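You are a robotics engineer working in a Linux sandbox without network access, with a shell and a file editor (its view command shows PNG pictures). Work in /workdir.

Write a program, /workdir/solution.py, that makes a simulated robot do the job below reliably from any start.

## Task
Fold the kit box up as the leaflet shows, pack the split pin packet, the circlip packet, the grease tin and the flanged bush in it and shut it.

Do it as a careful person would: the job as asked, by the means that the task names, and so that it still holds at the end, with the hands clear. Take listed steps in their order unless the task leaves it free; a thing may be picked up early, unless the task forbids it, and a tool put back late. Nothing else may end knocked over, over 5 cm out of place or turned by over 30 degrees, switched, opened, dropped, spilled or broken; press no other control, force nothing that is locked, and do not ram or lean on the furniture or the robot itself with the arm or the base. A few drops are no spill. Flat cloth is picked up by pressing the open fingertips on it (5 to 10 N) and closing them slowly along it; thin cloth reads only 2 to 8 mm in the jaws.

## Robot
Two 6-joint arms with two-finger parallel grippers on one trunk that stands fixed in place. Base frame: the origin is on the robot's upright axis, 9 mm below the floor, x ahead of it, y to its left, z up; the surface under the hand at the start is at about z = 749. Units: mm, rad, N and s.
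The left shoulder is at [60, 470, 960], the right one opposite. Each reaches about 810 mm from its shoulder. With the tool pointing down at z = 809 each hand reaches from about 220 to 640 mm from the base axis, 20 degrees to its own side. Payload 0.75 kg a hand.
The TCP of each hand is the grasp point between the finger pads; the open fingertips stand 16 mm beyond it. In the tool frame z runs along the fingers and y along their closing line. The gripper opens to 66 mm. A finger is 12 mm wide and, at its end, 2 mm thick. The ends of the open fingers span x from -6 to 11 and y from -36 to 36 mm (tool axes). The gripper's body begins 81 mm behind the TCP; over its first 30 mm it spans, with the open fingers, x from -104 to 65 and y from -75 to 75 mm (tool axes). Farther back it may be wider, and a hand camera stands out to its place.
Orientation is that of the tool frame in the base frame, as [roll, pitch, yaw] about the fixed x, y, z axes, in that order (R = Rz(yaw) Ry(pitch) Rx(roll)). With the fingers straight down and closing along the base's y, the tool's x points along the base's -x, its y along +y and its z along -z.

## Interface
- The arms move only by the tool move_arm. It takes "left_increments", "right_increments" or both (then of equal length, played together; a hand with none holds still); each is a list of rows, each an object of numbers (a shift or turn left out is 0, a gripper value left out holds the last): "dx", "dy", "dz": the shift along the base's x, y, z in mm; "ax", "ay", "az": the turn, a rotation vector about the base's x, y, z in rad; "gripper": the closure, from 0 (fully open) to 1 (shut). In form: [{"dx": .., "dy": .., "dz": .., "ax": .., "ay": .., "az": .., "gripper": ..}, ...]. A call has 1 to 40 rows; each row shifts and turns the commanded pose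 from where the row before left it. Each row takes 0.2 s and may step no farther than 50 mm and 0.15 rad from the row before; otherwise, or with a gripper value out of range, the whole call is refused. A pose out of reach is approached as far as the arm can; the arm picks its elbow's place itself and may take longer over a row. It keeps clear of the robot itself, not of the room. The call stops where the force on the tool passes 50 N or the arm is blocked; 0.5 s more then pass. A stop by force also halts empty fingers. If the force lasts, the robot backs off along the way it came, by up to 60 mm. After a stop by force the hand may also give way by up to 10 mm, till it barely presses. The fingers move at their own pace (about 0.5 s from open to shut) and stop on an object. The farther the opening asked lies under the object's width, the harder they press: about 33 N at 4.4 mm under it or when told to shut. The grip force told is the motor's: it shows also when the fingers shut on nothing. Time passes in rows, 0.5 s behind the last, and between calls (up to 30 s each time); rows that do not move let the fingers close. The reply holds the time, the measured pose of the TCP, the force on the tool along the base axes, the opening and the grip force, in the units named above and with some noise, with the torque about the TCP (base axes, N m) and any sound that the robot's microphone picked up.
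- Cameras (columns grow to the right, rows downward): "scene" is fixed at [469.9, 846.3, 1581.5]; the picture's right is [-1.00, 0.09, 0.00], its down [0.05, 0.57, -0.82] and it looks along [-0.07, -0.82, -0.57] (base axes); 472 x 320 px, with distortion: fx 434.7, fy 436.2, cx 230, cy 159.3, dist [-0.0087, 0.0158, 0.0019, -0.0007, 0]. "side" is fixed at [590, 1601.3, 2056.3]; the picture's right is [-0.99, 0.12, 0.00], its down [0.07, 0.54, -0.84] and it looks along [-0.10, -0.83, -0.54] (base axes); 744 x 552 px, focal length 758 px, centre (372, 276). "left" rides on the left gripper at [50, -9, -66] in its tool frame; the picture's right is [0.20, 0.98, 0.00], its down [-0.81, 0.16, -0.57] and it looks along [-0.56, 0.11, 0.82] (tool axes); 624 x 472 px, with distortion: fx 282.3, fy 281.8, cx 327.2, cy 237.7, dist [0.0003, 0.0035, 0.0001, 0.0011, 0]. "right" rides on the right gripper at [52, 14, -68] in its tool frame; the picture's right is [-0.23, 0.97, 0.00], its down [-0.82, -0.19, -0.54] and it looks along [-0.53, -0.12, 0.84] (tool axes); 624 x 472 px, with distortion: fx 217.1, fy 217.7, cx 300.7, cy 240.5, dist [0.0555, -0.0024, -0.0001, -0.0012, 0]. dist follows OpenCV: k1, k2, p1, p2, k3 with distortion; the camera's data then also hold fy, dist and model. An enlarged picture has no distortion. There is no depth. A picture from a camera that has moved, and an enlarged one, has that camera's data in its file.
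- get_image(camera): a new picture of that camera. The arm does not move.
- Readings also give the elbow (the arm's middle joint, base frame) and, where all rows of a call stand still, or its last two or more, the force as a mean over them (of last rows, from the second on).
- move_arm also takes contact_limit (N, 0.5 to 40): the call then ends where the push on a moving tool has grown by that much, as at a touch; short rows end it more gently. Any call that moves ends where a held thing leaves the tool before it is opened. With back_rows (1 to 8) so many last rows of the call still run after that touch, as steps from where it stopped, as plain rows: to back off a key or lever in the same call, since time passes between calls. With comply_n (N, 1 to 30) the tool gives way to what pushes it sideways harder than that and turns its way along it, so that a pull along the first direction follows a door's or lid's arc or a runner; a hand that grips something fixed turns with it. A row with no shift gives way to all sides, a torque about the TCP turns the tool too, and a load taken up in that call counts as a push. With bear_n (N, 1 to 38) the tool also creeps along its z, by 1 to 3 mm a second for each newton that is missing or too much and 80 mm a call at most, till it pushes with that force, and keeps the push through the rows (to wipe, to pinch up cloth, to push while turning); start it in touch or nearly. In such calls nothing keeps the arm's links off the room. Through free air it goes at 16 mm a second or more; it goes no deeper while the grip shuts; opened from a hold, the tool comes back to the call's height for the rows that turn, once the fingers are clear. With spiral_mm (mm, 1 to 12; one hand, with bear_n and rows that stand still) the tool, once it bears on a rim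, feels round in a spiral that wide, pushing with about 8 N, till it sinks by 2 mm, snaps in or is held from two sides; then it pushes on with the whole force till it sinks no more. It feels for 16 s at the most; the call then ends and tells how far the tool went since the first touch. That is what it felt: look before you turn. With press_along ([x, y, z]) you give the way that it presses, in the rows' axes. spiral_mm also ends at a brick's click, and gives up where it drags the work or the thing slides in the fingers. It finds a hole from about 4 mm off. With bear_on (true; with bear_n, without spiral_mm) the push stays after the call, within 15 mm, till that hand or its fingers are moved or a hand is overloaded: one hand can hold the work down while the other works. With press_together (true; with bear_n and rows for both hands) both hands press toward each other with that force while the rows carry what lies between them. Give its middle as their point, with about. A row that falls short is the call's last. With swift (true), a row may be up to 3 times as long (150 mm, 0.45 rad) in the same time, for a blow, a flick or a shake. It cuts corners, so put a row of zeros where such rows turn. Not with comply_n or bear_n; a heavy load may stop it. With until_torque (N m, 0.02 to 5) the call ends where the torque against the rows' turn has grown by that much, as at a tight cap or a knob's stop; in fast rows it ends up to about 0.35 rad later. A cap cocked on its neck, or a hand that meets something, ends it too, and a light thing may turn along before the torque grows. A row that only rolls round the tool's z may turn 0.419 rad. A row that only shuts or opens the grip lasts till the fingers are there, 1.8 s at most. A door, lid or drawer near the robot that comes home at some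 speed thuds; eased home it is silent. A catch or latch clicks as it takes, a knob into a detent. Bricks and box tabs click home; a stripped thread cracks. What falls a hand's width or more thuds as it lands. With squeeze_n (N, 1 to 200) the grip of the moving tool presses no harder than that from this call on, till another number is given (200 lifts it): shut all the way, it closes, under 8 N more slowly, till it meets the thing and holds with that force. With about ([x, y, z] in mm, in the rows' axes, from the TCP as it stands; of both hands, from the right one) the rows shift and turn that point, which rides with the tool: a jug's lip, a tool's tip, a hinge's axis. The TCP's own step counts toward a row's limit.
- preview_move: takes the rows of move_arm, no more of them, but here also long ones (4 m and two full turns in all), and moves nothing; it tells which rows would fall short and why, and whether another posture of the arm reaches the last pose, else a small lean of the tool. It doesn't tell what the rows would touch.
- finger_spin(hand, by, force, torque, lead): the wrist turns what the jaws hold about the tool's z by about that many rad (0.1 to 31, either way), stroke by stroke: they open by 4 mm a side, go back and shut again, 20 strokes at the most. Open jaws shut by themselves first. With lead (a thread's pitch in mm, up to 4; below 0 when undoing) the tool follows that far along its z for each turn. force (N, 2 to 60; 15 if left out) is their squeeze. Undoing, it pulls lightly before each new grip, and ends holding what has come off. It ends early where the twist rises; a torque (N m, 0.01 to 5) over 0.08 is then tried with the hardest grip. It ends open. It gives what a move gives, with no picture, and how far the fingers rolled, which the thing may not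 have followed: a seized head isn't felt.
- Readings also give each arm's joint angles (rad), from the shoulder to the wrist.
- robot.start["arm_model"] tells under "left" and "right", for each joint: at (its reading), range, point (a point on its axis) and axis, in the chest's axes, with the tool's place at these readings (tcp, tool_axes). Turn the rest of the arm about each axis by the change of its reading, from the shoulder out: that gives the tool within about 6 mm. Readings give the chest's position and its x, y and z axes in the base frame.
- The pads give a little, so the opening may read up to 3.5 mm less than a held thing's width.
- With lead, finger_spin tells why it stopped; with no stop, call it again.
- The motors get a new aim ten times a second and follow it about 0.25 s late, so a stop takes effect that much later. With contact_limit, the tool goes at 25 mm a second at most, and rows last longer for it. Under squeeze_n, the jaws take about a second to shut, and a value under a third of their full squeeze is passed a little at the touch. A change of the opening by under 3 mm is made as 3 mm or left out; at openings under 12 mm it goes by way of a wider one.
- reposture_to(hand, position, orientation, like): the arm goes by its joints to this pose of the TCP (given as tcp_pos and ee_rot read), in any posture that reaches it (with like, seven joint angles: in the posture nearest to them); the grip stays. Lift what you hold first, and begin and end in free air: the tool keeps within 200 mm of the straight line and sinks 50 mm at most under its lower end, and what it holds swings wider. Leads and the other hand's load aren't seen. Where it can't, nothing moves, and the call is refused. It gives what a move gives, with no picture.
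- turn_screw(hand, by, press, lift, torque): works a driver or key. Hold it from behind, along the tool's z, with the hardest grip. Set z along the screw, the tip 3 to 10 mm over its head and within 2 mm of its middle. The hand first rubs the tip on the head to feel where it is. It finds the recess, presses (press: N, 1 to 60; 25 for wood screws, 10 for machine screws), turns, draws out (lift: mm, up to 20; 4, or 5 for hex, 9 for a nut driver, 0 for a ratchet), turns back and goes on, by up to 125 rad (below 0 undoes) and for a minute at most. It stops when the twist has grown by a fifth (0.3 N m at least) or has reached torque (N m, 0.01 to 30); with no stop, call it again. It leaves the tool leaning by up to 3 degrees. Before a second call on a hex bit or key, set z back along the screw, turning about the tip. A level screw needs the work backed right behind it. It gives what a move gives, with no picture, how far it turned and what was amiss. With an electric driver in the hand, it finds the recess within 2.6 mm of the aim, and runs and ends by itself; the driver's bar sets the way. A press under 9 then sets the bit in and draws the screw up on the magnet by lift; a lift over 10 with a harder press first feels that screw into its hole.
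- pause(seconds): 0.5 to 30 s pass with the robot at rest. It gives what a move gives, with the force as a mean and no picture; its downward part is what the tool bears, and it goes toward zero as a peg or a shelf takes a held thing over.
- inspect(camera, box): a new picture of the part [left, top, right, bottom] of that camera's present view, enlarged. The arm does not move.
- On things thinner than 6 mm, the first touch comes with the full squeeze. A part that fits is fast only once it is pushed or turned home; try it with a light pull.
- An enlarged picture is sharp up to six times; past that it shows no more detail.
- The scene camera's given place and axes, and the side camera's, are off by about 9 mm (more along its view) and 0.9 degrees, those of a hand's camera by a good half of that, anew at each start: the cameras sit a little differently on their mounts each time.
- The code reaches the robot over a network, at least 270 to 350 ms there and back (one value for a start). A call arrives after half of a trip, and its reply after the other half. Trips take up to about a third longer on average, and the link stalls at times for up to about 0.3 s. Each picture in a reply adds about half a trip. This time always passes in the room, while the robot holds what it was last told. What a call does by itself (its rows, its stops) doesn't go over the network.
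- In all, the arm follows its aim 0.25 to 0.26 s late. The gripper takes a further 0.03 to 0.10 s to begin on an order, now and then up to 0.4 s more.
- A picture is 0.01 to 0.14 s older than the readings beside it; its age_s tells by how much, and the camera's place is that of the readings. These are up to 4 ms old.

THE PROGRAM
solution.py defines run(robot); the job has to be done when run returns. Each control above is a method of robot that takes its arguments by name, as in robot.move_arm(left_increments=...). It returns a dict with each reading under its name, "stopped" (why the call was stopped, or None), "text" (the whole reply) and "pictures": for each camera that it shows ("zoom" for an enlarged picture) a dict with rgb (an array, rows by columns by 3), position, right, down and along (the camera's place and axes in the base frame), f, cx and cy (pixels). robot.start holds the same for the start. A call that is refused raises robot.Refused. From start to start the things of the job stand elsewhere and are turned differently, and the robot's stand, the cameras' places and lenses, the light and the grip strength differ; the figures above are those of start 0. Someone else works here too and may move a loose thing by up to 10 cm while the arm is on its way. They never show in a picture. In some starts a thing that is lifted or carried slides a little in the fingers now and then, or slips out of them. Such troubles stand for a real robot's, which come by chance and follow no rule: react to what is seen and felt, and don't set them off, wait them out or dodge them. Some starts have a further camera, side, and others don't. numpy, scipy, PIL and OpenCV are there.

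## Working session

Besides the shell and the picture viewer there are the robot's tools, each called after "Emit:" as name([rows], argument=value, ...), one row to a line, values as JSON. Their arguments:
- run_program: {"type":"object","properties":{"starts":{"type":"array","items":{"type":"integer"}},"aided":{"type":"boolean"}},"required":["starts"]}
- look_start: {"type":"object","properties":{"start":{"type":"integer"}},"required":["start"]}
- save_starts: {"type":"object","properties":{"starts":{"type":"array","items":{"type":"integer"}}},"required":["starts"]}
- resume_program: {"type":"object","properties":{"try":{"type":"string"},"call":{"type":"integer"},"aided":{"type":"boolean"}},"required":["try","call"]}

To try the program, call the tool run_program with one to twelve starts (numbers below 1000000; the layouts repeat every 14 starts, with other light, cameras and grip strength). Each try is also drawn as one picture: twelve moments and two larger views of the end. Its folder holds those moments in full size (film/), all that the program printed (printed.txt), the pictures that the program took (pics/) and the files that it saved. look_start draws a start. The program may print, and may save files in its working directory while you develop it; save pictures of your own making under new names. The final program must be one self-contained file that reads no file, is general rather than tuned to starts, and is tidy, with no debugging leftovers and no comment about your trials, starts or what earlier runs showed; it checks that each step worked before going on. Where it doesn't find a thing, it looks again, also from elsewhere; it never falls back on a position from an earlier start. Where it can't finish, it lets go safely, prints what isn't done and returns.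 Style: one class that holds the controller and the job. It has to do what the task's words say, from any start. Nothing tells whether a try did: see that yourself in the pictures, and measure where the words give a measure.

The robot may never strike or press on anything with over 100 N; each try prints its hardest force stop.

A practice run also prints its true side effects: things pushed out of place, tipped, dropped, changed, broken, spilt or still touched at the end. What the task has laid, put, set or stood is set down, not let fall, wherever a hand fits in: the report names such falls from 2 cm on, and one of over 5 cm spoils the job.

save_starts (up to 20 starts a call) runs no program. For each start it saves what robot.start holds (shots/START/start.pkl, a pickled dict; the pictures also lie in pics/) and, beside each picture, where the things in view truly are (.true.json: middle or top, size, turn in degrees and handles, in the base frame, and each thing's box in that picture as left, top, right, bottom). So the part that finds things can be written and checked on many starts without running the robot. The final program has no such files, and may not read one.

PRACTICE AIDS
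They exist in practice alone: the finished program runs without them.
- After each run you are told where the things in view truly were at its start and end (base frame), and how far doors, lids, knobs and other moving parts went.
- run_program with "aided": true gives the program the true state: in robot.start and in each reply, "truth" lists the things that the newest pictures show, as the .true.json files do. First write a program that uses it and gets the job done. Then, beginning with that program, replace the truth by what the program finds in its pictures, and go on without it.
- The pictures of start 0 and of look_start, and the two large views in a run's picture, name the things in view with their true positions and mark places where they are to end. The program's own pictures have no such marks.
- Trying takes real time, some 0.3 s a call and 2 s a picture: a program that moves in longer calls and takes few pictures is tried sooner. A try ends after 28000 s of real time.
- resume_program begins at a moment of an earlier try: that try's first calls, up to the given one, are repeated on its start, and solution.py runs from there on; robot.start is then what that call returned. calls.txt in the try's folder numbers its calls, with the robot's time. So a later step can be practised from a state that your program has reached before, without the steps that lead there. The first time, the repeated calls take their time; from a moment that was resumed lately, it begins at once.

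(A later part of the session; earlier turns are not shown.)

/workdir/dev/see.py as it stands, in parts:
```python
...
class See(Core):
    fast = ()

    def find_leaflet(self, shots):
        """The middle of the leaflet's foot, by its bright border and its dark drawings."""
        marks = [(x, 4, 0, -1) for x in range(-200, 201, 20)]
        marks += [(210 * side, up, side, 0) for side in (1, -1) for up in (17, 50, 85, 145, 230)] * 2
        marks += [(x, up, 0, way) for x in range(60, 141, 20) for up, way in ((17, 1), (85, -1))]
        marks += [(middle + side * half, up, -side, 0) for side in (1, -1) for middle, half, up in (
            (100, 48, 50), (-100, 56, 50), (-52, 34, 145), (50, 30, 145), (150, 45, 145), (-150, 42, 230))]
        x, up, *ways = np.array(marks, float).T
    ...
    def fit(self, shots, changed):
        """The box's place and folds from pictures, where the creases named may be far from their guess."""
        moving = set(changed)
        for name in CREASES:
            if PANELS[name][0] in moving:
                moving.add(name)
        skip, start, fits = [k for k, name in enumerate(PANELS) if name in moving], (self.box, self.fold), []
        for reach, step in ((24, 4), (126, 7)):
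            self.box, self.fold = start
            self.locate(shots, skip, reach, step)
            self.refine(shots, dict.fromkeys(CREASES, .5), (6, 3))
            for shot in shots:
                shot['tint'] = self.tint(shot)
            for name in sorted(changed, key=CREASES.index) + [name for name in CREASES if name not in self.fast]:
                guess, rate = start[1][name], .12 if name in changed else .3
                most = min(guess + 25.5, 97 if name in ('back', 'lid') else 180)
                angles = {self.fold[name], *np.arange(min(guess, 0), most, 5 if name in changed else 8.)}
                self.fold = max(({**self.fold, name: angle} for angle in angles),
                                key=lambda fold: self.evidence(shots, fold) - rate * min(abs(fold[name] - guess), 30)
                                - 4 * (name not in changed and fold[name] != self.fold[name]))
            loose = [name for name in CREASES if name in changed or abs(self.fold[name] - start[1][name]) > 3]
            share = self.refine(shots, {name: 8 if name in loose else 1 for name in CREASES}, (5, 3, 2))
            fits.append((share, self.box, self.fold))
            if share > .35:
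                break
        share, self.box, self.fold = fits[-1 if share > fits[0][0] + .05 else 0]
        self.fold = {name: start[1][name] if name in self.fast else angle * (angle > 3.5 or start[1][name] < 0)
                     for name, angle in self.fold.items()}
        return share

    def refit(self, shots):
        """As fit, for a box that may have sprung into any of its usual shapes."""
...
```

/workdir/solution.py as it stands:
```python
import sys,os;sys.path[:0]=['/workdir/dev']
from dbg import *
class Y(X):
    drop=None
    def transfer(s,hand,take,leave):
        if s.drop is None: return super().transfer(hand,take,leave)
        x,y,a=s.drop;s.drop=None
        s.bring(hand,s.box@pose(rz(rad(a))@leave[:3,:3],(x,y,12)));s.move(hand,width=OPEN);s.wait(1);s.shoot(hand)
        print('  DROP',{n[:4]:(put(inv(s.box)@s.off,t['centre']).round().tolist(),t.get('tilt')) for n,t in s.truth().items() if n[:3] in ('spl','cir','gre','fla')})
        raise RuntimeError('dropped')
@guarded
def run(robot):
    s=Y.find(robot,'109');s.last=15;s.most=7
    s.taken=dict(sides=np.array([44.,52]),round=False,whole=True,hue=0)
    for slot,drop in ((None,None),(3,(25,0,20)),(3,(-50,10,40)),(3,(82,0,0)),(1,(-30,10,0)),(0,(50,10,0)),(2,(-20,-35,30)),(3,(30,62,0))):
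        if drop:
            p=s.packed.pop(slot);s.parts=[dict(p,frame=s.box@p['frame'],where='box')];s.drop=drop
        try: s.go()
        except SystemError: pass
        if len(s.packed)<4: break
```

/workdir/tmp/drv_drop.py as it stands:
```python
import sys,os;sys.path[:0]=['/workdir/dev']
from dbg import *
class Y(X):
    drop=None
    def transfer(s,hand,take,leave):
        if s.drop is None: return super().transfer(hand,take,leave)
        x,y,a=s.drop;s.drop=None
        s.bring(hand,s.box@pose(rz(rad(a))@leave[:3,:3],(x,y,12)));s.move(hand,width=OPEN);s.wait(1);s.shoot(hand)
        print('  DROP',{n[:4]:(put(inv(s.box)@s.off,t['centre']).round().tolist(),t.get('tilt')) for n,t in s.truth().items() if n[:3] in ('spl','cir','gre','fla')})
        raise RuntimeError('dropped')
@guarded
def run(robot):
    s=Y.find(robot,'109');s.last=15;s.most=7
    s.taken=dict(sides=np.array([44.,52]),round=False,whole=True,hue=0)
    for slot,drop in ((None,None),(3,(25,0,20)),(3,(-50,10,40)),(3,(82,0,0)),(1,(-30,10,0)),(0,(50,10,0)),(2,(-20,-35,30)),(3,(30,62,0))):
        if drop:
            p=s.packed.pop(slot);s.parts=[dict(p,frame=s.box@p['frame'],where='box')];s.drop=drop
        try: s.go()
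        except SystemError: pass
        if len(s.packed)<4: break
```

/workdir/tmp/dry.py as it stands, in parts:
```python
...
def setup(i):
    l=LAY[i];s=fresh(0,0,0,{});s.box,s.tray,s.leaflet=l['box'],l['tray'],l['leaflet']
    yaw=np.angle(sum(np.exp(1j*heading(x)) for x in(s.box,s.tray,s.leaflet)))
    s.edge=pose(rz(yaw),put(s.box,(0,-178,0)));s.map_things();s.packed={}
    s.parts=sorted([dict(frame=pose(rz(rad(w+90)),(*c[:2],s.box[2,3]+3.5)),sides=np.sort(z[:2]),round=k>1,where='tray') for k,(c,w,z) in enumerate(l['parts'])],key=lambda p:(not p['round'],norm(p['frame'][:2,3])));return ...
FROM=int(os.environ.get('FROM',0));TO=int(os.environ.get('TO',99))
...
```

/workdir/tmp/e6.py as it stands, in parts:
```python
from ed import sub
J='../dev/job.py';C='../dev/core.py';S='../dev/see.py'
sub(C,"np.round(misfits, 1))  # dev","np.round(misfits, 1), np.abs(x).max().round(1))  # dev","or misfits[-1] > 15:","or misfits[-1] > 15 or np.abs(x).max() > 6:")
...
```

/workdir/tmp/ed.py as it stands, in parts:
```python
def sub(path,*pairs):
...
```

```bash
cd /workdir; python tmp/st.py 112 14,2 'look|review|move to|carried|fold the' | sed 's/array//g' | cut -c1-150 | head -40; sed -n 655,725p dev/job.py
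```

```text
== 237
[644] look 0.62: 
[676] look 0.58: 
[686] review: 
[725] look 0.66: 
[781] look 0.57: box[1 0 0]
[793] review: box[-1 -1 0]
[833] look 0.54: 
[842] review: box[-1 -1 0]
[882] look 0.66: box[-1 0 0]
[891] review: box[-1 -1 0]
[933] look 0.62: 
[964] look 0.61: box[0 1 0]
[975] review: box[-1 0 0]
[1018] look 0.24 BADPOSE [14 16] 8 BAD Rbe 16/85: box[-10 -15 27] y-9 t16
fold the right back ear: the hands have no room
[1032] look 0.61 BAD Rbe 16/85: box[-1 0 0]
[1044] review BAD Rbe 16/85: box[0 1 0] y1 t0
fold the right back ear: the hands have no room
[1052] look 0.59 BAD Rbe 16/85: box[-1 0 0] y1 t0
[1062] review BAD Rbe 16/85: box[0 1 0] y1 t0
fold the right back ear: the hands have no room
[1070] look 0.62 BAD Rbe 16/85: box[-1 0 0]
[1079] review BAD Rbe 16/85: box[0 1 0] y1 t0
fold the right back ear: the hands have no room
[1087] look 0.64 BAD Rbe 16/85: box[-1 0 0] y1 t0
[1096] review BAD Rbe 16/85: box[-1 1 0] y1 t0
fold the right back ear: the hands have no room
[1104] look 0.61 BAD Rbe 16/85: box[-1 0 0] y1 t0
[1113] review BAD Rbe 16/85:  y1 t0
fold the right back ear: the hands have no room
[1121] look 0.61 BAD Rbe 16/85: box[-1 0 0]
[1130] review BAD Rbe 16/85: box[-1 1 0] y1 t0
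fold the right back ear: the hands have no room
[1138] look 0.63 BAD Rbe 16/85: box[-1 0 0]
[1149] review BAD Rbe 16/85: box[0 1 0] y1 t0
fold the right back ear: the hands have no room
[1157] look 0.61 BAD Rbe 16/85: box[-1 0 0] y1 t0
[1166] review BAD Rbe 16/85:  y1 t0
fold the right back ear: the hands have no room
        self.check_lock()

    def check_lock(self):
        if self.clicked and self.fold['front'] > 78:
            self.fold.update(LOCKED)
            self.fast = {*self.fast, *LOCKED}

    def carry(self, target):
        """Slides the box to a new place by one of its walls."""
        def path(name, along, flip, slant):
            angle = self.fold[name]
            grip = inv(self.box) @ self.crease(name, along) @ held(28 * ray(angle) - 3.5 * (name == 'front') * EX, 90 - angle, flip, slant)
            tips = [blend(self.box, target, share) @ grip for share in np.linspace(0, 1, 5)]
            return [raised(tips[0], 50), *tips, raised(tips[-1], 50)]
        walls = {name: 0 for name in (('side', 1), ('side', -1), 'front') if self.fold[name] > 60} or {('wing', 1): 0}
        options = ranked(walls, costs((0, 30) if ('wing', 1) in walls else (-40, 0, 40), .02), FLIPS, costs(range(-30, 31, 15), .1))
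        tips = path(*self.choose(RIGHT, path, options, 30, card=self.card_cloud([*walls, *FRONT, ('front ear', 1), ('front ear', -1)])))
        self.squeeze = 20
        self.reach(RIGHT, tips[1], 36)
        self.move(RIGHT, width=0, free=False)
        self.check_grip(RIGHT, .9, 16)
        self.move(RIGHT, *tips[2:-1], speed=50, free=False)
        self.tell('carried', RIGHT)
        self.move(RIGHT, width=36, free=False)
        self.move(RIGHT, tips[-1])
        self.look(place=target)

    def hold_wall(self):
        if not self.pressing(LEFT):
            self.clear(RIGHT)
            self.press(LEFT, self.lean_on({(-100, y, 50.7): abs(y - 20) / 8 for y in (-20, 0, 20)}, 27, 68), 0, 18)

    def fold_wing(self, name):
        alongs = costs((0, 14, 28), .1, 14)
        self.mind_platform([{name: 25}])
        self.clear(LEFT)
        if self.fold[name] < 17:
            self.prise(name, 40.8, alongs)
        if 17 <= self.fold[name] < 65:
            self.let_back(name, *self.bend(name, 40.8, 138, alongs))
        if self.fold[name] >= 65:
            self.overfold(name, alongs, -46, ((20, OPEN), (29, 54), (33, 41), (32, 31), (22, 23), (5, 20)), .5)
            self.look({name: 99})

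    def raise_back(self):
        alongs = costs((-50, -25, 0, 25, 50), .03)
        self.hold_wall()
        if self.fold['flap'] < 17:
            (self.undercut if self.attempt % 2 else self.prise)('flap', 40.1, alongs)
        if self.fold['flap'] < 17:
            return
        stages = ((0, 0, 60), (12, 8, 48), (30, 12, 44), (50, 12, 42), (68, 12, 42), (85, 14, 42))
        (flip, along, slant), radius = self.bend('flap', 40.1, 98, alongs, [dict(zip(('back', 'lid', 'flap'), stage)) for stage in stages])
        tips = [self.crease('flap', along, {'back': back, 'lid': lid}) @ held(radius * ray(flap) + 3 * EX, 90 - flap, flip, slant)
                for back, lid, flap in stages]
        pulls = [force * self.crease('back')[:3, :3] @ ray(stage[0] + 30) for force, stage in zip((3, 4, 3, 1, 0, 0), stages)]
        for tip, pull in zip(tips, pulls):
            self.move(RIGHT, tip, speed=45, push=pull, free=False)
            self.tell('back', RIGHT)
        self.wait(3)
        self.move(RIGHT, *tips[-2:2:-1], speed=50, free=False)
        self.move(RIGHT, width=30, free=False)
        self.withdraw(RIGHT, backed(self.wanted(RIGHT), 45))
        self.lift(LEFT)
        self.fast = {*self.fast, ('wing', 1), ('wing', -1)}
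        self.look({'back': 38, 'lid': 6, 'flap': 45})

    def lower_lid(self):
        """The right hand brings the lid forward by its top, or from its hinge up if it is creased already."""
        start = np.array([self.fold['back'], self.fold['lid']])
        creased = start[1] > 28 and start.sum() > 80 and self.attempt % 3 < 2
```

```bash
cd /workdir/tmp; python - <<'E'
from ed import sub
sub('../dev/see.py',
"angles = {self.fold[name], *np.arange(","angles = {self.fold[name], self.peak.get(name, 0), *np.arange(",
"""                     for name, angle in self.fold.items()}
        return share
""","""                     for name, angle in self.fold.items()}
        self.peak = {**self.peak, **{name: self.fold[name] for name in changed if self.fold[name] > 60}}
        return share
""",
"    fast = ()\n","    fast, peak = (), {}\n")
sub('../dev/job.py',"self.fast = {*self.fast, ('wing', 1), ('wing', -1)}","self.fast = {*self.fast, *itertools.product(('wing', 'back ear'), (1, -1))}")
E
sed -n 425,655p ../dev/job.py
```

```text
        """Takes the box to have slid back or forth as far as the right hand stands off this pose."""
        self.box = self.box @ pose(place=EY * (self.box[:3, 1] @ (self.tip(RIGHT) - tip)[:3, 3]))

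    def start_front(self):
        """Creases the front wall's top first: the right hand prises the edge up, the left sweeps it over."""
        points = 49.2 * EX + [(95, 0, 50), (59, 0, 9), (40, 0, 7), (31, 0, 20), (22, 0, 33), 41 * ray(64), 42 * ray(74)]

        def sweep(along, lean, slant, twist):
            return [self.crease('front', along) @ pose(rz(rad(twist)), point) @ held(-15 * ray(-lean), lean, 1, slant) for point in points]

        def hold(*way):
            return [self.span('top', -6, lean, width, *way) for lean, width in ((0, 60), (10, 59.4), (19, 58.8), (21, OPEN), (36, OPEN))]

        def partner(clouds):
            options = ranked(costs((-85, -60), .05, -85), costs((30, 40, 45, 50, 55), .2, 40), costs(range(-40, 21, 10), .1),
                             costs(range(-45, 16, 15), .1))
            return self.choose(LEFT, sweep, options, 30, [np.concatenate(clouds[::2]), *[np.r_[clouds[2], clouds[4]]] * 2, *clouds[4:] * 4], card)
        card = self.card_cloud(FRONT)
        self.mind_platform([{'top': 25, 'inner': 10}])
        options = ranked(FLIPS, costs((0, 25), .08, 25), costs(range(-10, 21, 10), .15))
        right, left = self.pair(RIGHT, hold, options, OPEN, NOTHING, card, partner)
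        self.clear(RIGHT)
        if self.pressing(LEFT):
            self.lift(LEFT)
        self.reach(LEFT, sweep(*left)[0], 30, 0)
        if self.fold['top'] > 15:
            self.press(RIGHT, hold(*right)[4], OPEN, 16)
            self.move(LEFT, sweep(*left)[1], speed=40, free=False)
        else:
            push = self.catch('top', 54.1, -6, right)
            self.squeeze = min(self.squeeze, 11)
            self.move(RIGHT, *hold(*right)[1:3], speed=15, push=push, width=54)
            self.tell('prised', RIGHT)
            if not self.dry and self.now['right_grasp_force'] < 2.5 and self.fold['top'] + self.fold['inner'] < 10:
                raise RuntimeError('the edge did not come up')
            self.follow(hold(*right)[2])
            self.move(LEFT, *sweep(*left)[1:3], speed=40, free=False)
            self.tell('under', LEFT, RIGHT)
            self.move(RIGHT, push=push / 2)
            self.move(RIGHT, *hold(*right)[2:4], speed=7, width=(57, OPEN), push=push / 2 * EZ)
            self.move(RIGHT, hold(*right)[4], speed=30)
        self.move(RIGHT, push=-19 * EZ - self.box[:3, 1])
        self.ease(RIGHT, 28)
        self.tell('leaned', LEFT, RIGHT)
        self.follow(hold(*right)[4])
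        tips = sweep(*left)
        self.move(LEFT, tips[2], speed=40, free=False)
        self.move(LEFT, *tips[3:], speed=20, push=[6 * self.crease('front')[:3, :3] @ ray(a) for a in (105, 120, 132, 142)])
        self.tell('top', LEFT, RIGHT)
        self.move(LEFT, *tips[-2:2:-1], raised(tips[1], 12), tips[0], speed=40, push=(0, 0, 0), free=False)
        self.move(RIGHT, push=-3 * EZ)
        self.move(RIGHT, hold(*right)[3], speed=30)
        self.lift(RIGHT)
        self.look({'top': 33, 'inner': 2})

    def push_front(self):
        """The left hand's lower fingertip raises the front wall against the sides and bears on it; the right hand holds the floor."""
        front, top, inner = (self.fold[name] for name in FRONT)
        first, last, forces = ((6, 20, 5), (74, 20, 5), (0, 2, 4, 4, 4, 4)) if front < 20 else ((6, 2, 0), (88, 6, 1), (0, 1, 1, 2, 2, 3))
        stages = np.array([(front, top, inner), *np.linspace(np.add(first, (front, top, inner)), np.add(last, (0, top, inner)), 5),
                           (86, 80, inner + 5)])
        stages[:, 1] = np.minimum(stages[:, 1], np.maximum(167 - inner - stages[:, 0], top))
        points = [49.2 * ray(a) + 7 * ray(b) + (14 if inner < 40 else 3) * ray(c) - 2 * ray(c + 90) for a, b, c in stages.cumsum(1)]
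        points.insert(0, points[0] + (36 * ray(14) if front < 20 else max(38 * ray(front + top + inner)[0] + 14, 20) * EX))

        def path(along, first, more, slant, twist):
            leans = np.interp([point[0] for point in points], (-25, 70), (first + more, first))
            tips = [self.crease('front', along) @ pose(rz(rad(twist)), point) @ held(-OPEN / 2 * ray(-lean), lean, 1, slant)
                    for point, lean in zip(points, leans)]
            return [raised(tips[0], 50), *tips]
        options = ranked(costs((-85, -60), .1, -85), costs(range(30, 56, 5), .2, 40), costs((0, 10, 20), .1),
                         costs(range(-30, 21, 10), .1), costs((0, -15, -30), .1))
        options = [option for option in options if sum(option[1][1:3]) <= 60 and sum(option[1][3:]) >= -45]
        spots = {(x, y): abs(x + 20) / 40 + y / 5 for x in (-50, -20, 20, 50) for y in (10, 25, 40)}
        hook = self.hooking(self.swept(LEFT, path(-85, 45, 10, -10, -30)[-1:], OPEN))
        folds = [dict(zip(FRONT, stage)) for stage in stages[::2]]
        later = [NOTHING] * len(points) + [self.swept(RIGHT, hook[:6:2], HOOK)]
        way = self.team_up(LEFT, path, options, OPEN, spots, FRONT, folds, OPEN, later)
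        self.move(RIGHT, push=self.push[RIGHT] * EZ - 2.5 * self.box[:3, 1])
        self.look()
        tips = path(*way)[1:]
        self.reach(LEFT, tips[0], OPEN)
        pushes = [force * self.crease('front')[:3, :3] @ ray(angle + 135) for force, angle in zip(forces, stages[:, 0])]
        self.move(LEFT, tips[1], speed=25, free=False)
        self.play({LEFT: self.track(LEFT, tips[2:4], 25, pushes[1:3]),
                   RIGHT: self.track(RIGHT, [self.wanted(RIGHT)], 25, self.push[RIGHT] - forces[2] * self.box[:3, 1])})
        self.tell('front', LEFT, RIGHT)
        self.move(LEFT, *tips[4:], speed=30, push=pushes[3:] + [2 * self.box[:3, 1] - 6 * EZ])
        self.tell('front', LEFT, RIGHT)
        self.move(LEFT, pose(place=-self.box[:3, 1]) @ self.tip(LEFT), speed=10, push=self.box[:3, 1] - 9 * EZ)
        self.tell('front', LEFT, RIGHT)
        if not 42 < (self.tip(LEFT) - self.box)[2, 3] - OPEN / 2 * abs(self.tip(LEFT)[2, 1]) < 72:
            raise RuntimeError('the finger is not on the front wall')
        self.lift(RIGHT)
        self.look({'front': 89, 'top': (stages[-1, 1] + top + 25) / 2, 'inner': inner + 3})
        self.tell('front', LEFT)
        if self.fold['front'] < 68:
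            raise RuntimeError('the front wall is not up')

    def leaning(self, spots, overhang, skew, least=40):
        """The ways in which the back of the left hand's shut fingers can lie on a wall's top edge."""
        def path(spot, lean, swivel, roll):
            place = put(self.box, spot)
            axes = self.pointing(LEFT, place, lean, swivel, roll + swivel)
            ahead = unit(axes[:, 2] * [1, 1, 0])
            tip = pose(axes, place + overhang * ahead + (2 - overhang * np.tan(rad(67.4 - lean))) * EZ)
            return [tip, raised(tip, 40)]
        options = []
        for cost, option in ranked(spots, costs(range(least, 66, 5), .2, 43), costs(range(-60, 61, 10), .05), costs((90, -90))):
            inward = -np.sign(option[0][0]) * EX if abs(option[0][0]) > 95 else EY
            square = unit(path(*option)[0][:2, 2]) @ (self.box[:3, :3] @ inward)[:2]
            if square > np.cos(rad(skew)):
                options.append((cost + 5 * (1 - square), option))
        return path, sorted(options)

    def lean_on(self, *where):
        path, options = self.leaning(*where)
        return path(*self.choose(LEFT, path, options, 0))[0]

    def hooking(self, rigid=None):
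        """The right hand's way over the front wall: the inner finger rolls it over, the outer one keeps it upright."""
        stages = ((-26, 82, 8, 56), (-36, 65, 8, 56), (-39, 49, 8, 56), (-41, 45, 6, 40), (-36, 28, -4, 38), (-33, 9.5, -11, 36),
                  (-5, 13, -11, 0), (-7, 12, -1, 0), (-10, 7.5, -11, 0), (-9, 15, 5, 0))

        def path(flip, along, slant, twist):
            return [self.crease('front', along) @ pose(rz(rad(twist))) @ held((x, 0, z) + width / 2 * ray(-lean), lean, flip, slant)
                    for x, z, lean, width in stages]
        options = ranked(FLIPS, costs((40, 55, 70), .1, 55), costs((-10, 0, 10, 20), .2), costs((0, 8, -8), .4))
        options = [option for option in options if option[1][1] + option[1][2] <= 80]
        return path(*self.choose(RIGHT, path, options, HOOK, rigid))

    def hook(self, tips):
        """The right hand rolls the inner wall down; where the ears are in its way, the left lets the front wall back."""
        self.squeeze = 200
        self.reach(RIGHT, self.box @ tips[0], 56, 20)
        for _ in range(4):
            self.move(RIGHT, *self.box @ tips[1:3], speed=20, push=np.outer((4, 6), -EZ))
            self.tell('hook', RIGHT, LEFT)
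            if (self.tip(RIGHT) - self.wanted(RIGHT))[2, 3] < 5:
                break
            self.move(RIGHT, self.box @ tips[0], speed=30, push=(0, 0, 0), free=False)
            self.move(LEFT, pose(place=2 * EZ - 5 * self.box[:3, 1]) @ self.wanted(LEFT), speed=10)
            self.tell('eased', LEFT)
        for force in (2, 4, 6):
            self.move(RIGHT, self.wanted(RIGHT), self.box @ tips[3], speed=10, push=force * self.box[:3, 1] - 8 * EZ, width=(self.width[RIGHT], 40))
            self.tell('hook', RIGHT)
            self.look({'front': 89, 'top': 82, 'inner': 20, ('front ear', 1): 90, ('front ear', -1): 90})
            short = (tips[3] - inv(self.box) @ self.tip(RIGHT))[1, 3]
            print('  short', round(short, 1))  # dev
            if short < 6 + force:
                break
        if short > 20:
            raise RuntimeError('the front wall does not come upright')
        self.move(RIGHT, self.wanted(RIGHT), *self.box @ tips[4:6], speed=15, push=np.outer((8, 8, 3), -EZ) + self.box[:3, 1], width=(40, 36, 36))
        self.tell('hook', RIGHT)
        self.move(LEFT, raised(self.tip(LEFT), 8), speed=8, push=(0, 0, 0), free=False)
        self.withdraw(LEFT, backed(raised(self.wanted(LEFT), 10), 50))

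    def pinch(self, tips, anew):
        """Shuts the right hand on the doubled wall; tabs that stick on the floor are eased by a low grip and a lift."""
        shut, upright, low, high = self.box @ tips
        self.squeeze = 200
        for count in range(7):
            if count or anew:
                self.move(RIGHT, low, speed=20, push=-2 * EZ, width=self.now['right_gripper_width'] + 7)
                self.tell('low', RIGHT)
                self.move(RIGHT, width=0)
                self.tell('low', RIGHT)
                self.move(RIGHT, high, speed=12, push=(0, 0, 0), free=False)
                self.tell('high', RIGHT)
            else:
                self.move(RIGHT, shut, speed=20, width=0, push=-EZ)
                self.tell('hook', RIGHT)
            self.move(RIGHT, upright, speed=20, push=-EZ)
            self.tell('hook', RIGHT)
            if self.dry or self.now['right_gripper_width'] < 10:
                break
        self.check_grip(RIGHT, 7, 18)
        across = tips[1]
        twist = pose(place=across[:3, 3]) @ pose(rz(-np.arctan(across[0, 1] / across[1, 1]))) @ pose(place=-across[:3, 3])
        self.look(PINCHED, self.box @ twist)

    def press_ridge(self, planned):
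        """The left hand presses the pinched wall's tabs home; for want of room the right draws the box back first."""
        for share in (.5, 1, None):
            try:
                tip = self.lean_on({(x, -63.5, 54): abs(x + 55) / 10 for x in (-70, -55)}, 15, 50)
                break
            except RuntimeError:
                if share is None:
                    raise
                target = blend(self.box, planned, share)
                self.move(RIGHT, target @ inv(self.box) @ self.wanted(RIGHT), speed=30)
                self.look(PINCHED, target)
        self.squeeze = 6
        self.move(RIGHT)
        self.press(LEFT, tip, 0, 12)
        for force in (20, 26, 32):
            self.tell('ridge', LEFT, RIGHT)
            if not self.clicked:
                self.move(RIGHT, push=(14 - force) * EZ)
                self.move(LEFT, tip, push=-force * EZ)
        self.move(RIGHT, width=14, push=(0, 0, 0), free=False)
        self.move(LEFT, push=-22 * EZ)
        self.tell('ridge', LEFT, RIGHT)

    def fold_front(self):
        planned, standing, self.clicked = self.box, self.fold['front'] > 80, self.dry
        if not standing:
            self.push_front()
        tips = inv(self.box) @ self.hooking()
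        if standing:
            self.reach(RIGHT, self.box @ tips[5], 36)
        else:
            self.hook(tips)
        self.lock(tips[6:], planned, standing)

    def lock(self, tips, planned, anew):
        for count in range(3):
            self.pinch(tips, anew or count)
            self.press_ridge(planned)
            if self.clicked:
                break
            self.lift(LEFT)
        else:
            raise RuntimeError('the tabs did not click')
        self.move(RIGHT, width=30, free=False)
        self.withdraw(RIGHT, backed(self.wanted(RIGHT), 60))
        self.lift(LEFT)
        self.look(LOCKED)
        self.check_lock()
```

```bash
cd /workdir/tmp; sed -n 722,928p ../dev/job.py; cat build.py
```

```text
    def lower_lid(self):
        """The right hand brings the lid forward by its top, or from its hinge up if it is creased already."""
        start = np.array([self.fold['back'], self.fold['lid']])
        creased = start[1] > 28 and start.sum() > 80 and self.attempt % 3 < 2
        stages = [*np.linspace(start, (90, 54), 5), (89, 54)] if start[1] > 20 else [*np.linspace(start, (82, 18), 5), (89, 27), (89, 40), (89, 54)]
        sweep = [self.card_cloud(fold={'back': back, 'lid': lid}) for back, lid in stages]
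        sweep = [cloud[cloud[:, 2] > self.box[2, 3] + 75] for cloud in sweep]

        def by_top(along, rake, lean, roll):
            tips, hinge = [], self.crease('back', along)
            for back, total in np.cumsum(stages, 1):
                tilt, normal = np.interp(total, (45, 100), (rake, 0)), ray(total - 90)
                point = 133.5 * ray(total) + 15 * ray(-tilt) - 25 * ray(90 - tilt)
                point += max(1.5 + 5 * normal[0] - point @ normal, 0) * normal
                tips.append(pose(turn(rad(tilt) * hinge[:3, 1]) @ self.pointing(RIGHT, hinge[:3, 3], lean, 0, roll),
                                 put(hinge, 49.2 * ray(back) + point)))
            return [pose(place=25 * hinge[:3, 0]) @ tips[0], *tips]

        def by_wall(lean, swivel, roll):
            hinge = self.crease('back', 70)
            axes = self.pointing(RIGHT, hinge[:3, 3], lean, swivel, roll + swivel)
            tips = [pose(axes, put(hinge, 49.2 * ray(back) + radius * ray(total) + 4 * ray(total - 90)))
                    for (back, total), radius in zip(np.cumsum(stages, 1), [20] * 5 + [100])]
            return [pose(place=25 * hinge[:3, 0]) @ tips[0], *tips]
        if creased:
            path, options = by_wall, ranked(costs((30, 40, 50), .1), costs(range(0, 121, 15)), costs(range(-180, 180, 45), .01))
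        else:
            path, options = by_top, ranked(costs((60, 75), .1, 75), costs((30, 20), .4, 30), costs((0, 10, 20), .2, 10), costs(range(-135, 136, 45), .01))
        lids = (sweep[0], *sweep[:-1], NOTHING) if creased else [NOTHING]
        rest, rests = self.leaning({(x, -63, 53): abs(x + 55) / 10 for x in (-65, -55)}, 10, 35, 50)
        left, right = self.pair(LEFT, rest, rests, 0, [np.concatenate(sweep[-4:]), NOTHING], (),
                                lambda clouds: self.choose(RIGHT, path, options, 0, [np.r_[clouds[0], lid] for lid in lids]))
        guide, tips = rest(*left)[0], path(*right)
        self.reach(RIGHT, tips[0], 0)
        self.press(LEFT, guide, 0, 20 if creased else 14)
        self.move(RIGHT, *tips[1:], speed=40, push=np.outer([3] * 5 + [1] if creased else 1, -self.box[:3, 1]))
        self.tell('lid', RIGHT, LEFT)
        self.move(LEFT, push=(0, 0, 0), free=False)
        self.withdraw(LEFT, raised(self.wanted(LEFT), 10), backed(raised(self.wanted(LEFT), 10), 60), speed=40)
        self.look({'back': 89, 'lid': min(stages[-1][1], 51), 'flap': self.fold['flap'], ('back ear', 1): 90, ('back ear', -1): 90})
        if self.fold['back'] + self.fold['lid'] < 118:
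            raise RuntimeError('the lid did not come along')

    def back_up(self, along):
        """Stands the right hand's fingers on the bench, close behind the back wall."""
        def path(flip):
            tip = self.crease('back', along) @ pose(rz(np.pi / 2), (9.5, 0, -1)) @ held((0, 0, 0), 0, flip, -8)
            return [tip, raised(tip, 6), pose(place=16 * self.box[:3, 1] + 6 * EZ) @ tip]
        tips = path(*self.choose(RIGHT, path, ranked(FLIPS)))
        self.reach(RIGHT, tips[2], OPEN)
        self.move(RIGHT, tips[1], speed=20, free=False)
        self.move(RIGHT, tips[0], speed=15, push=-20 * EZ)
        self.tell('stop', RIGHT, LEFT)
        self.follow(tips[0])
        return tips[2]

    def tuck(self, most=102):
        """The left hand straddles the lid's front crease: one finger bends the flap in, the other bears the lid down."""
        lid, flap = self.fold['back'] + self.fold['lid'] - 90, self.fold['flap']
        stages = (lid, flap - 25, 22), (max(lid + 2, 53), flap + 10, 22), (59, 80, 16), (63, 94, 7), (68, most, 3), (78, most - 2, 2)

        def widths(lean):
            return [min(24 * np.sin(rad(max(flap, 80))) / np.cos(rad(lid - lean)) + slack, 50) for lid, flap, slack in stages]

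        def path(along, lean, slant):
            points = [49.2 * EZ + 133.5 * ray(90 + lid) + 22 * ray(90 + lid + flap) for lid, flap, _ in stages]
            return [self.crease('back', along) @ held(point + width / 2 * ray(lean) + 5 * abs(np.sin(rad(slant))) * ray(90 + lean), -lean, -1, slant)
                    for point, width in zip(points, widths(lean))]

        def go(stage, inward, down):
            self.move(LEFT, self.wanted(LEFT), path(*way)[stage], speed=20, width=(self.width[LEFT], widths(way[1])[stage]),
                      push=inward * self.box[:3, 1] - down * EZ)
            self.tell('tuck', LEFT)
            return (self.tip(LEFT) - self.wanted(LEFT))[2, 3]
        way = self.choose(LEFT, path, ranked(costs((-60, -40), .05), costs(range(30, 56, 5), .2, 35), costs(range(-30, 31, 10), .15)), 40)
        self.squeeze = 200
        self.reach(LEFT, path(*way)[0], widths(way[1])[0], 15)
        go(1, 0, 1.5)
        self.move(RIGHT, pose(place=15 * self.box[:3, 1] + 25 * EZ) @ self.wanted(RIGHT), speed=30, push=(0, 0, 0), free=False)
        behind = self.back_up(way[0])
        for stage, inward, down in ((2, 3, 3), (3, 7, 3.5), (4, 8, 4)):
            go(stage, inward, down)
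        for _ in range(4):
            if go(5, 6, 4) < 7:
                break
            go(4, 8, 4)
            self.box = self.box @ pose(place=1.5 * EY)
            go(4, 8, 4)
        else:
            raise RuntimeError('the flap does not go in')
        self.move(LEFT, pose(place=-2 * self.box[:3, 1]) @ self.wanted(LEFT), speed=10, push=-3 * EZ)
        self.tell('eased', LEFT)
        self.move(RIGHT, behind, speed=20, push=(0, 0, 0), free=False)
        self.tell('left', LEFT)
        self.fold.update(back=88, lid=79, flap=95)

    def press_lid(self):
        """The right hand takes the lid over from the left and presses it level."""
        def path(spot, lean, roll):
            places = [put(self.box, (spot, -35, z)) for z in (85, 75, 53.5)]
            return [pose(self.pointing(RIGHT, place, lean, 0, roll), place) for place in places]
        options = ranked(costs((40, 70), .03), costs((0, 10, 20, 30), .2), costs(range(-135, 136, 45), .01))
        tips = path(*self.choose(RIGHT, path, options, 0))
        self.reach(RIGHT, tips[0], 0)
        self.move(RIGHT, tips[1], speed=15, push=-2 * EZ)
        self.tell('over', RIGHT, LEFT)
        if self.push[LEFT].any():
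            self.move(LEFT, raised(self.wanted(LEFT), 3), speed=10, width=self.width[LEFT] + 10, push=(0, 0, 0), free=False)
            self.withdraw(LEFT, backed(self.wanted(LEFT), 70), speed=40)
        self.tell('gone', RIGHT)
        self.move(RIGHT, tips[2], speed=20, push=-3 * EZ)
        self.tell('shut', RIGHT)
        self.move(RIGHT, push=-np.clip(3 + 2 * (self.tip(RIGHT) - tips[2])[2, 3], 3, 12) * EZ)
        self.wait(8)
        self.tell('shut', RIGHT)
        self.lift(RIGHT, 120)
        self.fold.update(back=89, lid=91, flap=86)

    def shut(self):
        self.clear(LEFT)
        if self.fold['back'] + self.fold['lid'] < 163:
            self.lower_lid()
            self.tuck()
        self.press_lid()
        if not self.dry:
            self.review()

    # ------------------------------------------------------------------ where the box is to lie

    def rehearse(self, action, box):
        """The least room that the hands would have in an action with the box at this place."""
        double = copy.copy(self)
        double.dry, double.spare, double.box, double.fold = True, 18, box, dict(self.fold)
        double.goal, double.width = {hand: self.rest[hand] for hand in HANDS}, dict(self.width)
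        double.push = dict.fromkeys(HANDS, np.zeros(3))
        try:
            action(double)
        except RuntimeError:
            return -np.inf
        return double.spare

    def margins(self, boxes, points):
        """For points of the box at several places: their distances from all that bounds the work."""
        spots = np.einsum('nij,kj->nki', boxes[:, :3, :3], points) + boxes[:, None, :3, 3]
        margins = {hand: -norm((spots - self.shoulder[hand])[..., :2], axis=2) for hand in HANDS}
        for name, frame, half in (('tray', self.tray, TRAY[:2] + 4), ('leaflet', self.leaflet @ pose(place=150 * EY), (210, 150))):
            outside = np.abs(put(inv(frame), spots)[..., :2]) - half
            margins[name] = norm(np.maximum(outside, 0), axis=2) + np.minimum(outside.max(2), 0)
        return dict(margins, platform=spots[..., 0], edge=put(inv(self.edge), spots)[..., 1])

    def shortfall(self, boxes, wishes):
        return norm([np.zeros(len(boxes))] + [np.maximum(limit - self.margins(boxes, np.array([(x, y, 0)]))[kind][:, 0], 0)
                                              for kind, x, y, limit in wishes], axis=0)

    def crowding(self, boxes, gap):
        frames = self.frames(self.fold)
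        points = np.concatenate([put(frames[name], np.linspace((*a, 0), (*b, 0), int(norm(np.subtract(a, b)) / 23) + 1, False))
                                 for name, (*_, ring) in PANELS.items() for a, b in zip(ring, ring[1:] + ring[:1])])
        margins = self.margins(boxes, points)
        worst = np.max([(gap - margins['tray']) * (points[:, 2] < 22), gap - margins['leaflet'], -40 - margins['edge'],
                        (170 - margins['platform']) * (points[:, 2] > 15)], axis=(0, 2))
        return np.maximum(worst, 0)

    def best_place(self, steps):
        """Where the box should lie for the first of these steps, and if it can be, for the next ones too."""
        action, wishes = steps[0][1:3]
        stuck = self.attempt in (2, 4) and not (self.parts or self.packed)
        best = self.rehearse(action, self.box) + 2 - 20 * stuck - self.shortfall(self.box[None], wishes)[0] / 8, self.box
        self.tried = [round(max(best[0], -99))]  # dev
        if best[0] > 6:
            return self.box
        boxes = np.array([pose(rz(rad(yaw)), (x, y, self.box[2, 3])) for x in range(230, 460, 12)
                          for y in range(-380, 0, 12) for yaw in range(-170, -84, 5)])
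        cost = self.shortfall(boxes, wishes) + self.apart(boxes, self.box) / 25 + 60 * stuck * (self.apart(boxes, self.box) < 50)
        cost += sum(.25 * .75 ** k * np.minimum(self.shortfall(boxes, step[2]), 40) for k, step in enumerate(steps[1:5]))
        boxes, cost = boxes[cost < cost.min() + 110], cost[cost < cost.min() + 110]
        cost += self.crowding(boxes, 18) ** 2 / 8
        boxes, cost = boxes[cost.argsort()[:400]], np.sort(cost)[:400]
        cost += 3 * np.max([self.crowding(np.array([blend(self.box, box, share) for box in boxes]), 0) for share in (.3, .6)], 0)
        cost += np.random.default_rng(0).uniform(0, 4 * self.attempt, len(cost))
        least = cost.min()
        for count in range(20):
            box, loss = boxes[cost.argmin()], (cost.min() - least) / 8
            if best[0] > 6 - loss - count / 2 or np.isinf(loss):
                break
            room = self.rehearse(action, box)
            self.tried.append((round(cost.min()), round(max(room, -99))))  # dev
            best = max(best, (min(room, 8) - loss, box), key=lambda entry: entry[0])
            cost[self.apart(boxes, box) < 20] = np.inf
        return best[1]

    @staticmethod
    def apart(boxes, box):
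        return norm((boxes - box)[..., :2, 3], axis=-1) + 150 * norm((boxes - box)[..., :2, 0], axis=-1)

    def relocate(self, target):
        for _ in range(4):
            gap = self.apart(self.box, target)
            if gap < 12:
                return
            self.note('move to', target[:2, 3], round(deg(heading(target))), self.tried)
            self.clear(LEFT)
            if max(self.fold['side', 1], self.fold['side', -1], self.fold['wing', 1]) > 60:
                self.carry(target)
            else:
                self.shift(target)
                if self.apart(self.box, target) > max(.6 * gap, 25):
# merges dev/core.py, see.py, job.py into one file with one class: build.py OUT
import re,sys
heads,bodies,attrs=[],[],[]
for n in('core','see','job'):
    t=open(f'/workdir/dev/{n}.py').read();t=re.sub(r'from (core|see) import \*\n+','',t)
    m=re.search(r'^class \w+.*:\n',t,re.M);heads.append(t[:m.start()].rstrip());b=t[m.end():]
    i=re.search(r'^    (def |@|# ---)',b,re.M).start();attrs+=[l for l in b[:i].splitlines() if l.strip() and '"""' not in l];bodies.append(b[i:].rstrip())
t=heads[0]
for h in heads[1:]: t+='\n\n\n'+h
t+='\n\n\nclass KitBox:\n    """Controls the two arms, and folds, packs and shuts the kit box."""\n\n'+'\n'.join(attrs)+'\n\n'+'\n\n'.join(bodies)+'\n\n\ndef run(robot):\n    KitBox(robot).run()\n'
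t='\n'.join(l for l in t.split('\n') if not re.match(r'\s*self\.(tell|snap|mark|note|log|begin)\(',l) and not l.endswith('# dev'))
compile(t,'x','exec');open(sys.argv[1],'w').write(t)
print(t.count('\n'),'lines; longest',max(map(len,t.split('\n'))),'; prints',t.count('print('))
```

```bash
cd /workdir/tmp; python build.py final.py; awk 'length>120' final.py | wc -l; awk 'length>130' final.py | wc -l; awk 'length>140' final.py | wc -l; python -m pyflakes final.py 2>&1 | head -5; python -m black --version 2>&1 | head -1; grep -n "print(" final.py | cut -c1-150; timeout 500 python dry.py 0 7 2>&1 | grep -v short | tail -5 | cut -c1-300
```

```text
2211 lines; longest 158 ; prints 5
104
46
13
python3.13: No module named pyflakes
python3.13: No module named black
1799:                print(f'survey: {error}')
2127:                    print(f'letting go: {error}')
2162:                print(f'{tries[-1]}: {error}')
2177:            print(error)
2178:        print('Not done: ' + ', '.join(left) if left else 'The box is folded, packed and shut.')
    for o in p.imap(job,[int(a) for a in sys.argv[1:]] or range(14)): print(o,flush=True)
             ~~~~~~^^^^^^^^^^^^^^^^^^^^^^^^^^^^^^^^^^^^^^^^^^^^^^^^^
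    raise value
KeyError: 'hue'
```

```bash
cd /workdir/tmp; sed -i 's/dict(frame=/dict(hue=.2,frame=/' dry.py; timeout 500 python dry.py 0 7 2>&1 | grep -v short | tail -3 | cut -c1-200; python build.py /workdir/solution.py; rm -rf dev_113; cp -r ../dev dev_113; cp ../solution.py sol_113.py
```

```text
0 (269,-138,-136): ->(350,-248,-100)[1] rs17 ls17 ->(386,-200,-125)[1] rbe18 lbe16 rfe14 ->(362,-188,-140)[5] lfe3 ->(350,-200,-155)[1] cfw FAIL the left hand has no free way 46s
7 (355,-266,-106): rs13 ls9 ->(374,-236,-105)[1] rbe7 lbe5 rfe13 ->(362,-296,-140)[1] lfe8 ->(362,-308,-150)[3] cfw3 ->(374,-236,-115)[9] lfw0 ->(302,-236,-120)[3] rw10 lw10 rbw8 pp18r pp18r pp6r pp4r
2211 lines; longest 158 ; prints 5
```

Emit:
run_program(starts=[263,264,265,266,267,268,269,270,271,272,273,274], aided=false)

```text
start 263: the program ran to its end; ended at 1717 s after 757 calls; force stops 0; side effects: none; picture: runs/113_start263/film.png
truly, at the start (base frame, mm): kit box middle [343.0, -208.0, 732.0], turned -101.0 degrees; split pin packet middle [404.0, 72.0, 742.0], turned 59.0 degrees; kit box inside top [345.0, -208.0, 733.0], turned -101.0 degrees; circlip packet middle [377.0, -19.0, 744.0], turned -24.0 degrees; grease tin middle [310.0, 96.0, 743.0], turned 131.0 degrees; flanged bush middle [276.0, 2.0, 743.0], turned 149.0 degrees; kit box right back ear middle [414.0, -350.0, 732.0], turned to 0.0 degrees (shut 90.0, open 0.0); kit box right lid wing middle [508.0, -357.0, 732.0], turned to 0.0 degrees (shut 90.0, open 0.0); kit box back wall middle [438.0, -226.0, 732.0], turned to -0.0 degrees (shut 90.0, open 0.0); kit box right side middle [320.0, -332.0, 732.0], turned to 0.0 degrees (shut 90.0, open 0.0); kit box lid middle [527.0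, -243.0, 732.0], turned to 0.0 degrees (shut 90.0, open 0.0); service kit tray middle [333.0, 54.0, 737.0], turned -103.0 degrees; kit box lid flap middle [612.0, -259.0, 732.0], turned to 0.0 degrees (shut 90.0, open 0.0); kit box left front ear middle [271.0, -66.0, 732.0], turned to -0.0 degrees (shut 90.0, open 0.0); kit box right front ear middle [224.0, -314.0, 732.0], turned to -0.0 degrees (shut 90.0, open 0.0); kit box leaflet middle [725.0, -371.0, 863.0], turned -115.0 degrees
truly, at the end (base frame, mm): kit box middle [309.0, -186.0, 732.0], turned -146.0 degrees; split pin packet middle [269.0, -224.0, 741.0], turned 129.0 degrees; kit box inside top [310.0, -187.0, 733.0], turned -146.0 degrees; circlip packet middle [356.0, -163.0, 743.0], turned 125.0 degrees; grease tin middle [299.0, -174.0, 743.0], turned 179.0 degrees; flanged bush middle [325.0, -214.0, 743.0], turned -46.0 degrees; kit box right back ear middle [285.0, -284.0, 756.0], turned to 89.4 degrees (shut 90.0, open 0.0); kit box back wall middle [349.0, -246.0, 756.0], turned to 87.5 degrees (shut 90.0, open 0.0); kit box lid middle [313.0, -192.0, 780.0], turned to 93.1 degrees (shut 90.0, open 0.0); kit box right lid wing middle [233.0, -241.0, 762.0], turned to 98.8 degrees (shut 90.0, open 0.0); kit box left back ear middle [408.0, -202.0, 756.0], turned to 89.4 degrees (shut 90.0, open 0.0); kit box right side middle [224.0, -242.0, 756.0], turned to 89.3 degrees (shut 90.0, open 0.0); kit box wall top middle [271.0, -129.0, 781.0], turned to 87.4 degrees (shut 90.0, open 0.0); kit box left lid wing middle [389.0, -137.0, 762.0], turned to 99.9 degrees (shut 90.0, open 0.0); kit box lid flap middle [275.0, -135.0, 759.0], turned to 86.6 degrees (shut 90.0, open 0.0); kit box left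 side middle [393.0, -129.0, 756.0], turned to 89.3 degrees (shut 90.0, open 0.0)
truly, parts that move: kit box right back ear turns from 90 (shut) to 0 (open) degrees: 0 at the start, -27.8 to 136.9 on the way, 89.4 at the end; kit box right lid wing turns from 90 (shut) to 0 (open) degrees: 0 at the start, 0 to 172 on the way, 98.8 at the end; kit box back wall turns from 90 (shut) to 0 (open) degrees: -0 at the start, -0.7 to 90.5 on the way, 87.5 at the end; kit box right side turns from 90 (shut) to 0 (open) degrees: 0 at the start, 0 to 147.9 on the way, 89.3 at the end; kit box lid turns from 90 (shut) to 0 (open) degrees: 0 at the start, -0.4 to 93.1 on the way, 93.1 at the end; kit box lid flap turns from 90 (shut) to 0 (open) degrees: 0 at the start, 0 to 107 on the way, 86.6 at the end; kit box left front ear turns from 90 (shut) to 0 (open) degrees: -0 at the start, -30 to 134.2 on the way, 89.6 at the end; kit box right front ear turns from 90 (shut) to 0 (open) degrees: -0 at the start, -27.8 to 136.7 on the way, 89.6 at the end
The box is folded, packed and shut.

start 264: the program ran to its end; ended at 1616 s after 728 calls; force stops 0; side effects: none; picture: runs/113_start264/film.png
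truly, at the start (base frame, mm): kit box middle [314.0, -124.0, 733.0], turned -106.0 degrees; split pin packet middle [493.0, 189.0, 745.0], turned -153.0 degrees; kit box inside top [316.0, -125.0, 734.0], turned -106.0 degrees; circlip packet middle [491.0, 112.0, 744.0], turned 10.0 degrees; grease tin middle [369.0, 119.0, 743.0], turned 94.0 degrees; flanged bush middle [357.0, 216.0, 744.0], turned -6.0 degrees; service kit tray middle [431.0, 165.0, 738.0], turned -92.0 degrees; kit box back wall middle [407.0, -151.0, 733.0], turned to -0.0 degrees (shut 90.0, open 0.0); kit box front wall middle [222.0, -97.0, 733.0], turned to -0.0 degrees (shut 90.0, open 0.0); kit box left side middle [350.0, -3.0, 733.0], turned to 0.0 degrees (shut 90.0, open 0.0); kit box right side middle [279.0, -245.0, 733.0], turned to 0.0 degrees (shut 90.0, open 0.0); kit box left back ear middle [442.0, -30.0, 733.0], turned to 0.0 degrees (shut 90.0, open 0.0); kit box wall top middle [195.0, -89.0, 733.0], turned to -0.0 degrees (shut 90.0, open 0.0); kit box right back ear middle [371.0, -272.0, 733.0], turned to 0.0 degrees (shut 90.0, open 0.0); kit box left front ear middle [256.0, 24.0, 733.0], turned to -0.0 degrees (shut 90.0, open 0.0); kit box lid middle [494.0, -177.0, 733.0], turned to 0.0 degrees (shut 90.0, open 0.0)
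truly, at the end (base frame, mm): kit box middle [340.0, -99.0, 733.0], turned -150.0 degrees; split pin packet middle [294.0, -124.0, 744.0], turned -66.0 degrees; kit box inside top [341.0, -100.0, 734.0], turned -150.0 degrees; circlip packet middle [390.0, -77.0, 743.0], turned -54.0 degrees; grease tin middle [327.0, -78.0, 742.0], turned 172.0 degrees; flanged bush middle [354.0, -125.0, 743.0], turned 134.0 degrees; kit box right back ear middle [310.0, -195.0, 757.0], turned to 89.4 degrees (shut 90.0, open 0.0); service kit tray middle [431.0, 165.0, 738.0], turned -92.0 degrees; kit box back wall middle [376.0, -162.0, 757.0], turned to 87.4 degrees (shut 90.0, open 0.0); kit box right lid wing middle [260.0, -149.0, 764.0], turned to 98.8 degrees (shut 90.0, open 0.0); kit box lid middle [344.0, -105.0, 783.0], turned to 91.7 degrees (shut 90.0, open 0.0); kit box right side middle [252.0, -149.0, 757.0], turned to 89.1 degrees (shut 90.0, open 0.0); kit box left back ear middle [439.0, -121.0, 757.0], turned to 89.4 degrees (shut 90.0, open 0.0); kit box left front ear middle [370.0, -3.0, 758.0], turned to 89.6 degrees (shut 90.0, open 0.0); kit box right front ear middle [243.0, -75.0, 758.0], turned to 89.6 degrees (shut 90.0, open 0.0); kit box wall top middle [306.0, -39.0, 782.0], turned to 83.8 degrees (shut 90.0, open 0.0)
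truly, parts that move: kit box back wall turns from 90 (shut) to 0 (open) degrees: -0 at the start, -1 to 90.5 on the way, 87.4 at the end; kit box front wall turns from 90 (shut) to 0 (open) degrees: -0 at the start, -1.2 to 90.5 on the way, 89.4 at the end; kit box left side turns from 90 (shut) to 0 (open) degrees: 0 at the start, 0 to 144.7 on the way, 89.1 at the end; kit box right side turns from 90 (shut) to 0 (open) degrees: 0 at the start, 0 to 145.3 on the way, 89.1 at the end; kit box left back ear turns from 90 (shut) to 0 (open) degrees: 0 at the start, -19 to 137.4 on the way, 89.4 at the end; kit box wall top turns from 90 (shut) to 0 (open) degrees: -0 at the start, -0.1 to 94.3 on the way, 83.8 at the end; kit box right back ear turns from 90 (shut) to 0 (open) degrees: 0 at the start, -20 to 137.6 on the way, 89.4 at the end; kit box left front ear turns from 90 (shut) to 0 (open) degrees: -0 at the start, -18.7 to 136.6 on the way, 89.6 at the end
The box is folded, packed and shut.

start 265: the program ran to its end; ended at 1915 s after 841 calls; force stops 0; side effects: none; picture: runs/113_start265/film.png
truly, at the start (base frame, mm): kit box middle [362.0, -285.0, 732.0], turned -101.0 degrees; split pin packet middle [444.0, 26.0, 744.0], turned -66.0 degrees; kit box inside top [364.0, -285.0, 733.0], turned -101.0 degrees; circlip packet middle [462.0, -73.0, 743.0], turned 149.0 degrees; grease tin middle [371.0, 33.0, 743.0], turned -152.0 degrees; flanged bush middle [349.0, -57.0, 743.0], turned -143.0 degrees; service kit tray middle [405.0, -4.0, 737.0], turned -95.0 degrees; kit box back wall middle [457.0, -304.0, 732.0], turned to -0.0 degrees (shut 90.0, open 0.0); kit box front wall middle [268.0, -265.0, 732.0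], turned to -0.0 degrees (shut 90.0, open 0.0); kit box left side middle [387.0, -161.0, 732.0], turned to 0.0 degrees (shut 90.0, open 0.0); kit box wall top middle [241.0, -260.0, 732.0], turned to -0.0 degrees (shut 90.0, open 0.0); kit box right side middle [337.0, -408.0, 732.0], turned to 0.0 degrees (shut 90.0, open 0.0); kit box left back ear middle [481.0, -180.0, 732.0], turned to 0.0 degrees (shut 90.0, open 0.0); kit box left front ear middle [292.0, -142.0, 732.0], turned to -0.0 degrees (shut 90.0, open 0.0); kit box right back ear middle [431.0, -427.0, 732.0], turned to 0.0 degrees (shut 90.0, open 0.0); kit box inner wall middle [214.0, -254.0, 732.0], turned to -0.0 degrees (shut 90.0, open 0.0)
truly, at the end (base frame, mm): kit box middle [316.0, -237.0, 732.0], turned -132.0 degrees; split pin packet middle [358.0, -204.0, 743.0], turned -42.0 degrees; kit box inside top [317.0, -238.0, 733.0], turned -132.0 degrees; circlip packet middle [280.0, -280.0, 742.0], turned -48.0 degrees; grease tin middle [301.0, -224.0, 742.0], turned -55.0 degrees; flanged bush middle [341.0, -261.0, 742.0], turned 91.0 degrees; kit box right back ear middle [316.0, -338.0, 756.0], turned to 89.4 degrees (shut 90.0, open 0.0); kit box lid middle [321.0, -242.0, 780.0], turned to 92.6 degrees (shut 90.0, open 0.0); kit box back wall middle [370.0, -286.0, 756.0], turned to 87.5 degrees (shut 90.0, open 0.0); kit box right lid wing middle [256.0, -309.0, 762.0], turned to 99.6 degrees (shut 90.0, open 0.0); kit box right side middle [247.0, -312.0, 756.0], turned to 89.3 degrees (shut 90.0, open 0.0); kit box left back ear middle [416.0, -228.0, 756.0], turned to 89.4 degrees (shut 90.0, open 0.0); kit box wall top middle [265.0, -191.0, 781.0], turned to 90.5 degrees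 (shut 90.0, open 0.0); kit box right front ear middle [216.0, -244.0, 756.0], turned to 89.6 degrees (shut 90.0, open 0.0); kit box lid flap middle [271.0, -196.0, 760.0], turned to 87.0 degrees (shut 90.0, open 0.0); kit box left lid wing middle [382.0, -170.0, 762.0], turned to 100.2 degrees (shut 90.0, open 0.0)
truly, parts that move: kit box back wall turns from 90 (shut) to 0 (open) degrees: -0 at the start, -0.7 to 90.5 on the way, 87.5 at the end; kit box front wall turns from 90 (shut) to 0 (open) degrees: -0 at the start, -0.4 to 91.8 on the way, 89.4 at the end; kit box left side turns from 90 (shut) to 0 (open) degrees: 0 at the start, 0 to 136.7 on the way, 89.3 at the end; kit box wall top turns from 90 (shut) to 0 (open) degrees: -0 at the start, -0.1 to 97.8 on the way, 90.5 at the end; kit box right side turns from 90 (shut) to 0 (open) degrees: 0 at the start, 0 to 139 on the way, 89.3 at the end; kit box left back ear turns from 90 (shut) to 0 (open) degrees: 0 at the start, -5.6 to 137.5 on the way, 89.4 at the end; kit box left front ear turns from 90 (shut) to 0 (open) degrees: -0 at the start, -5.7 to 136.6 on the way, 89.6 at the end; kit box right back ear turns from 90 (shut) to 0 (open) degrees: 0 at the start, -9.8 to 138 on the way, 89.4 at the end
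The box is folded, packed and shut.

start 266: the program ran to its end; ended at 1829 s after 863 calls; force stops 0; side effects: none; picture: runs/113_start266/film.png
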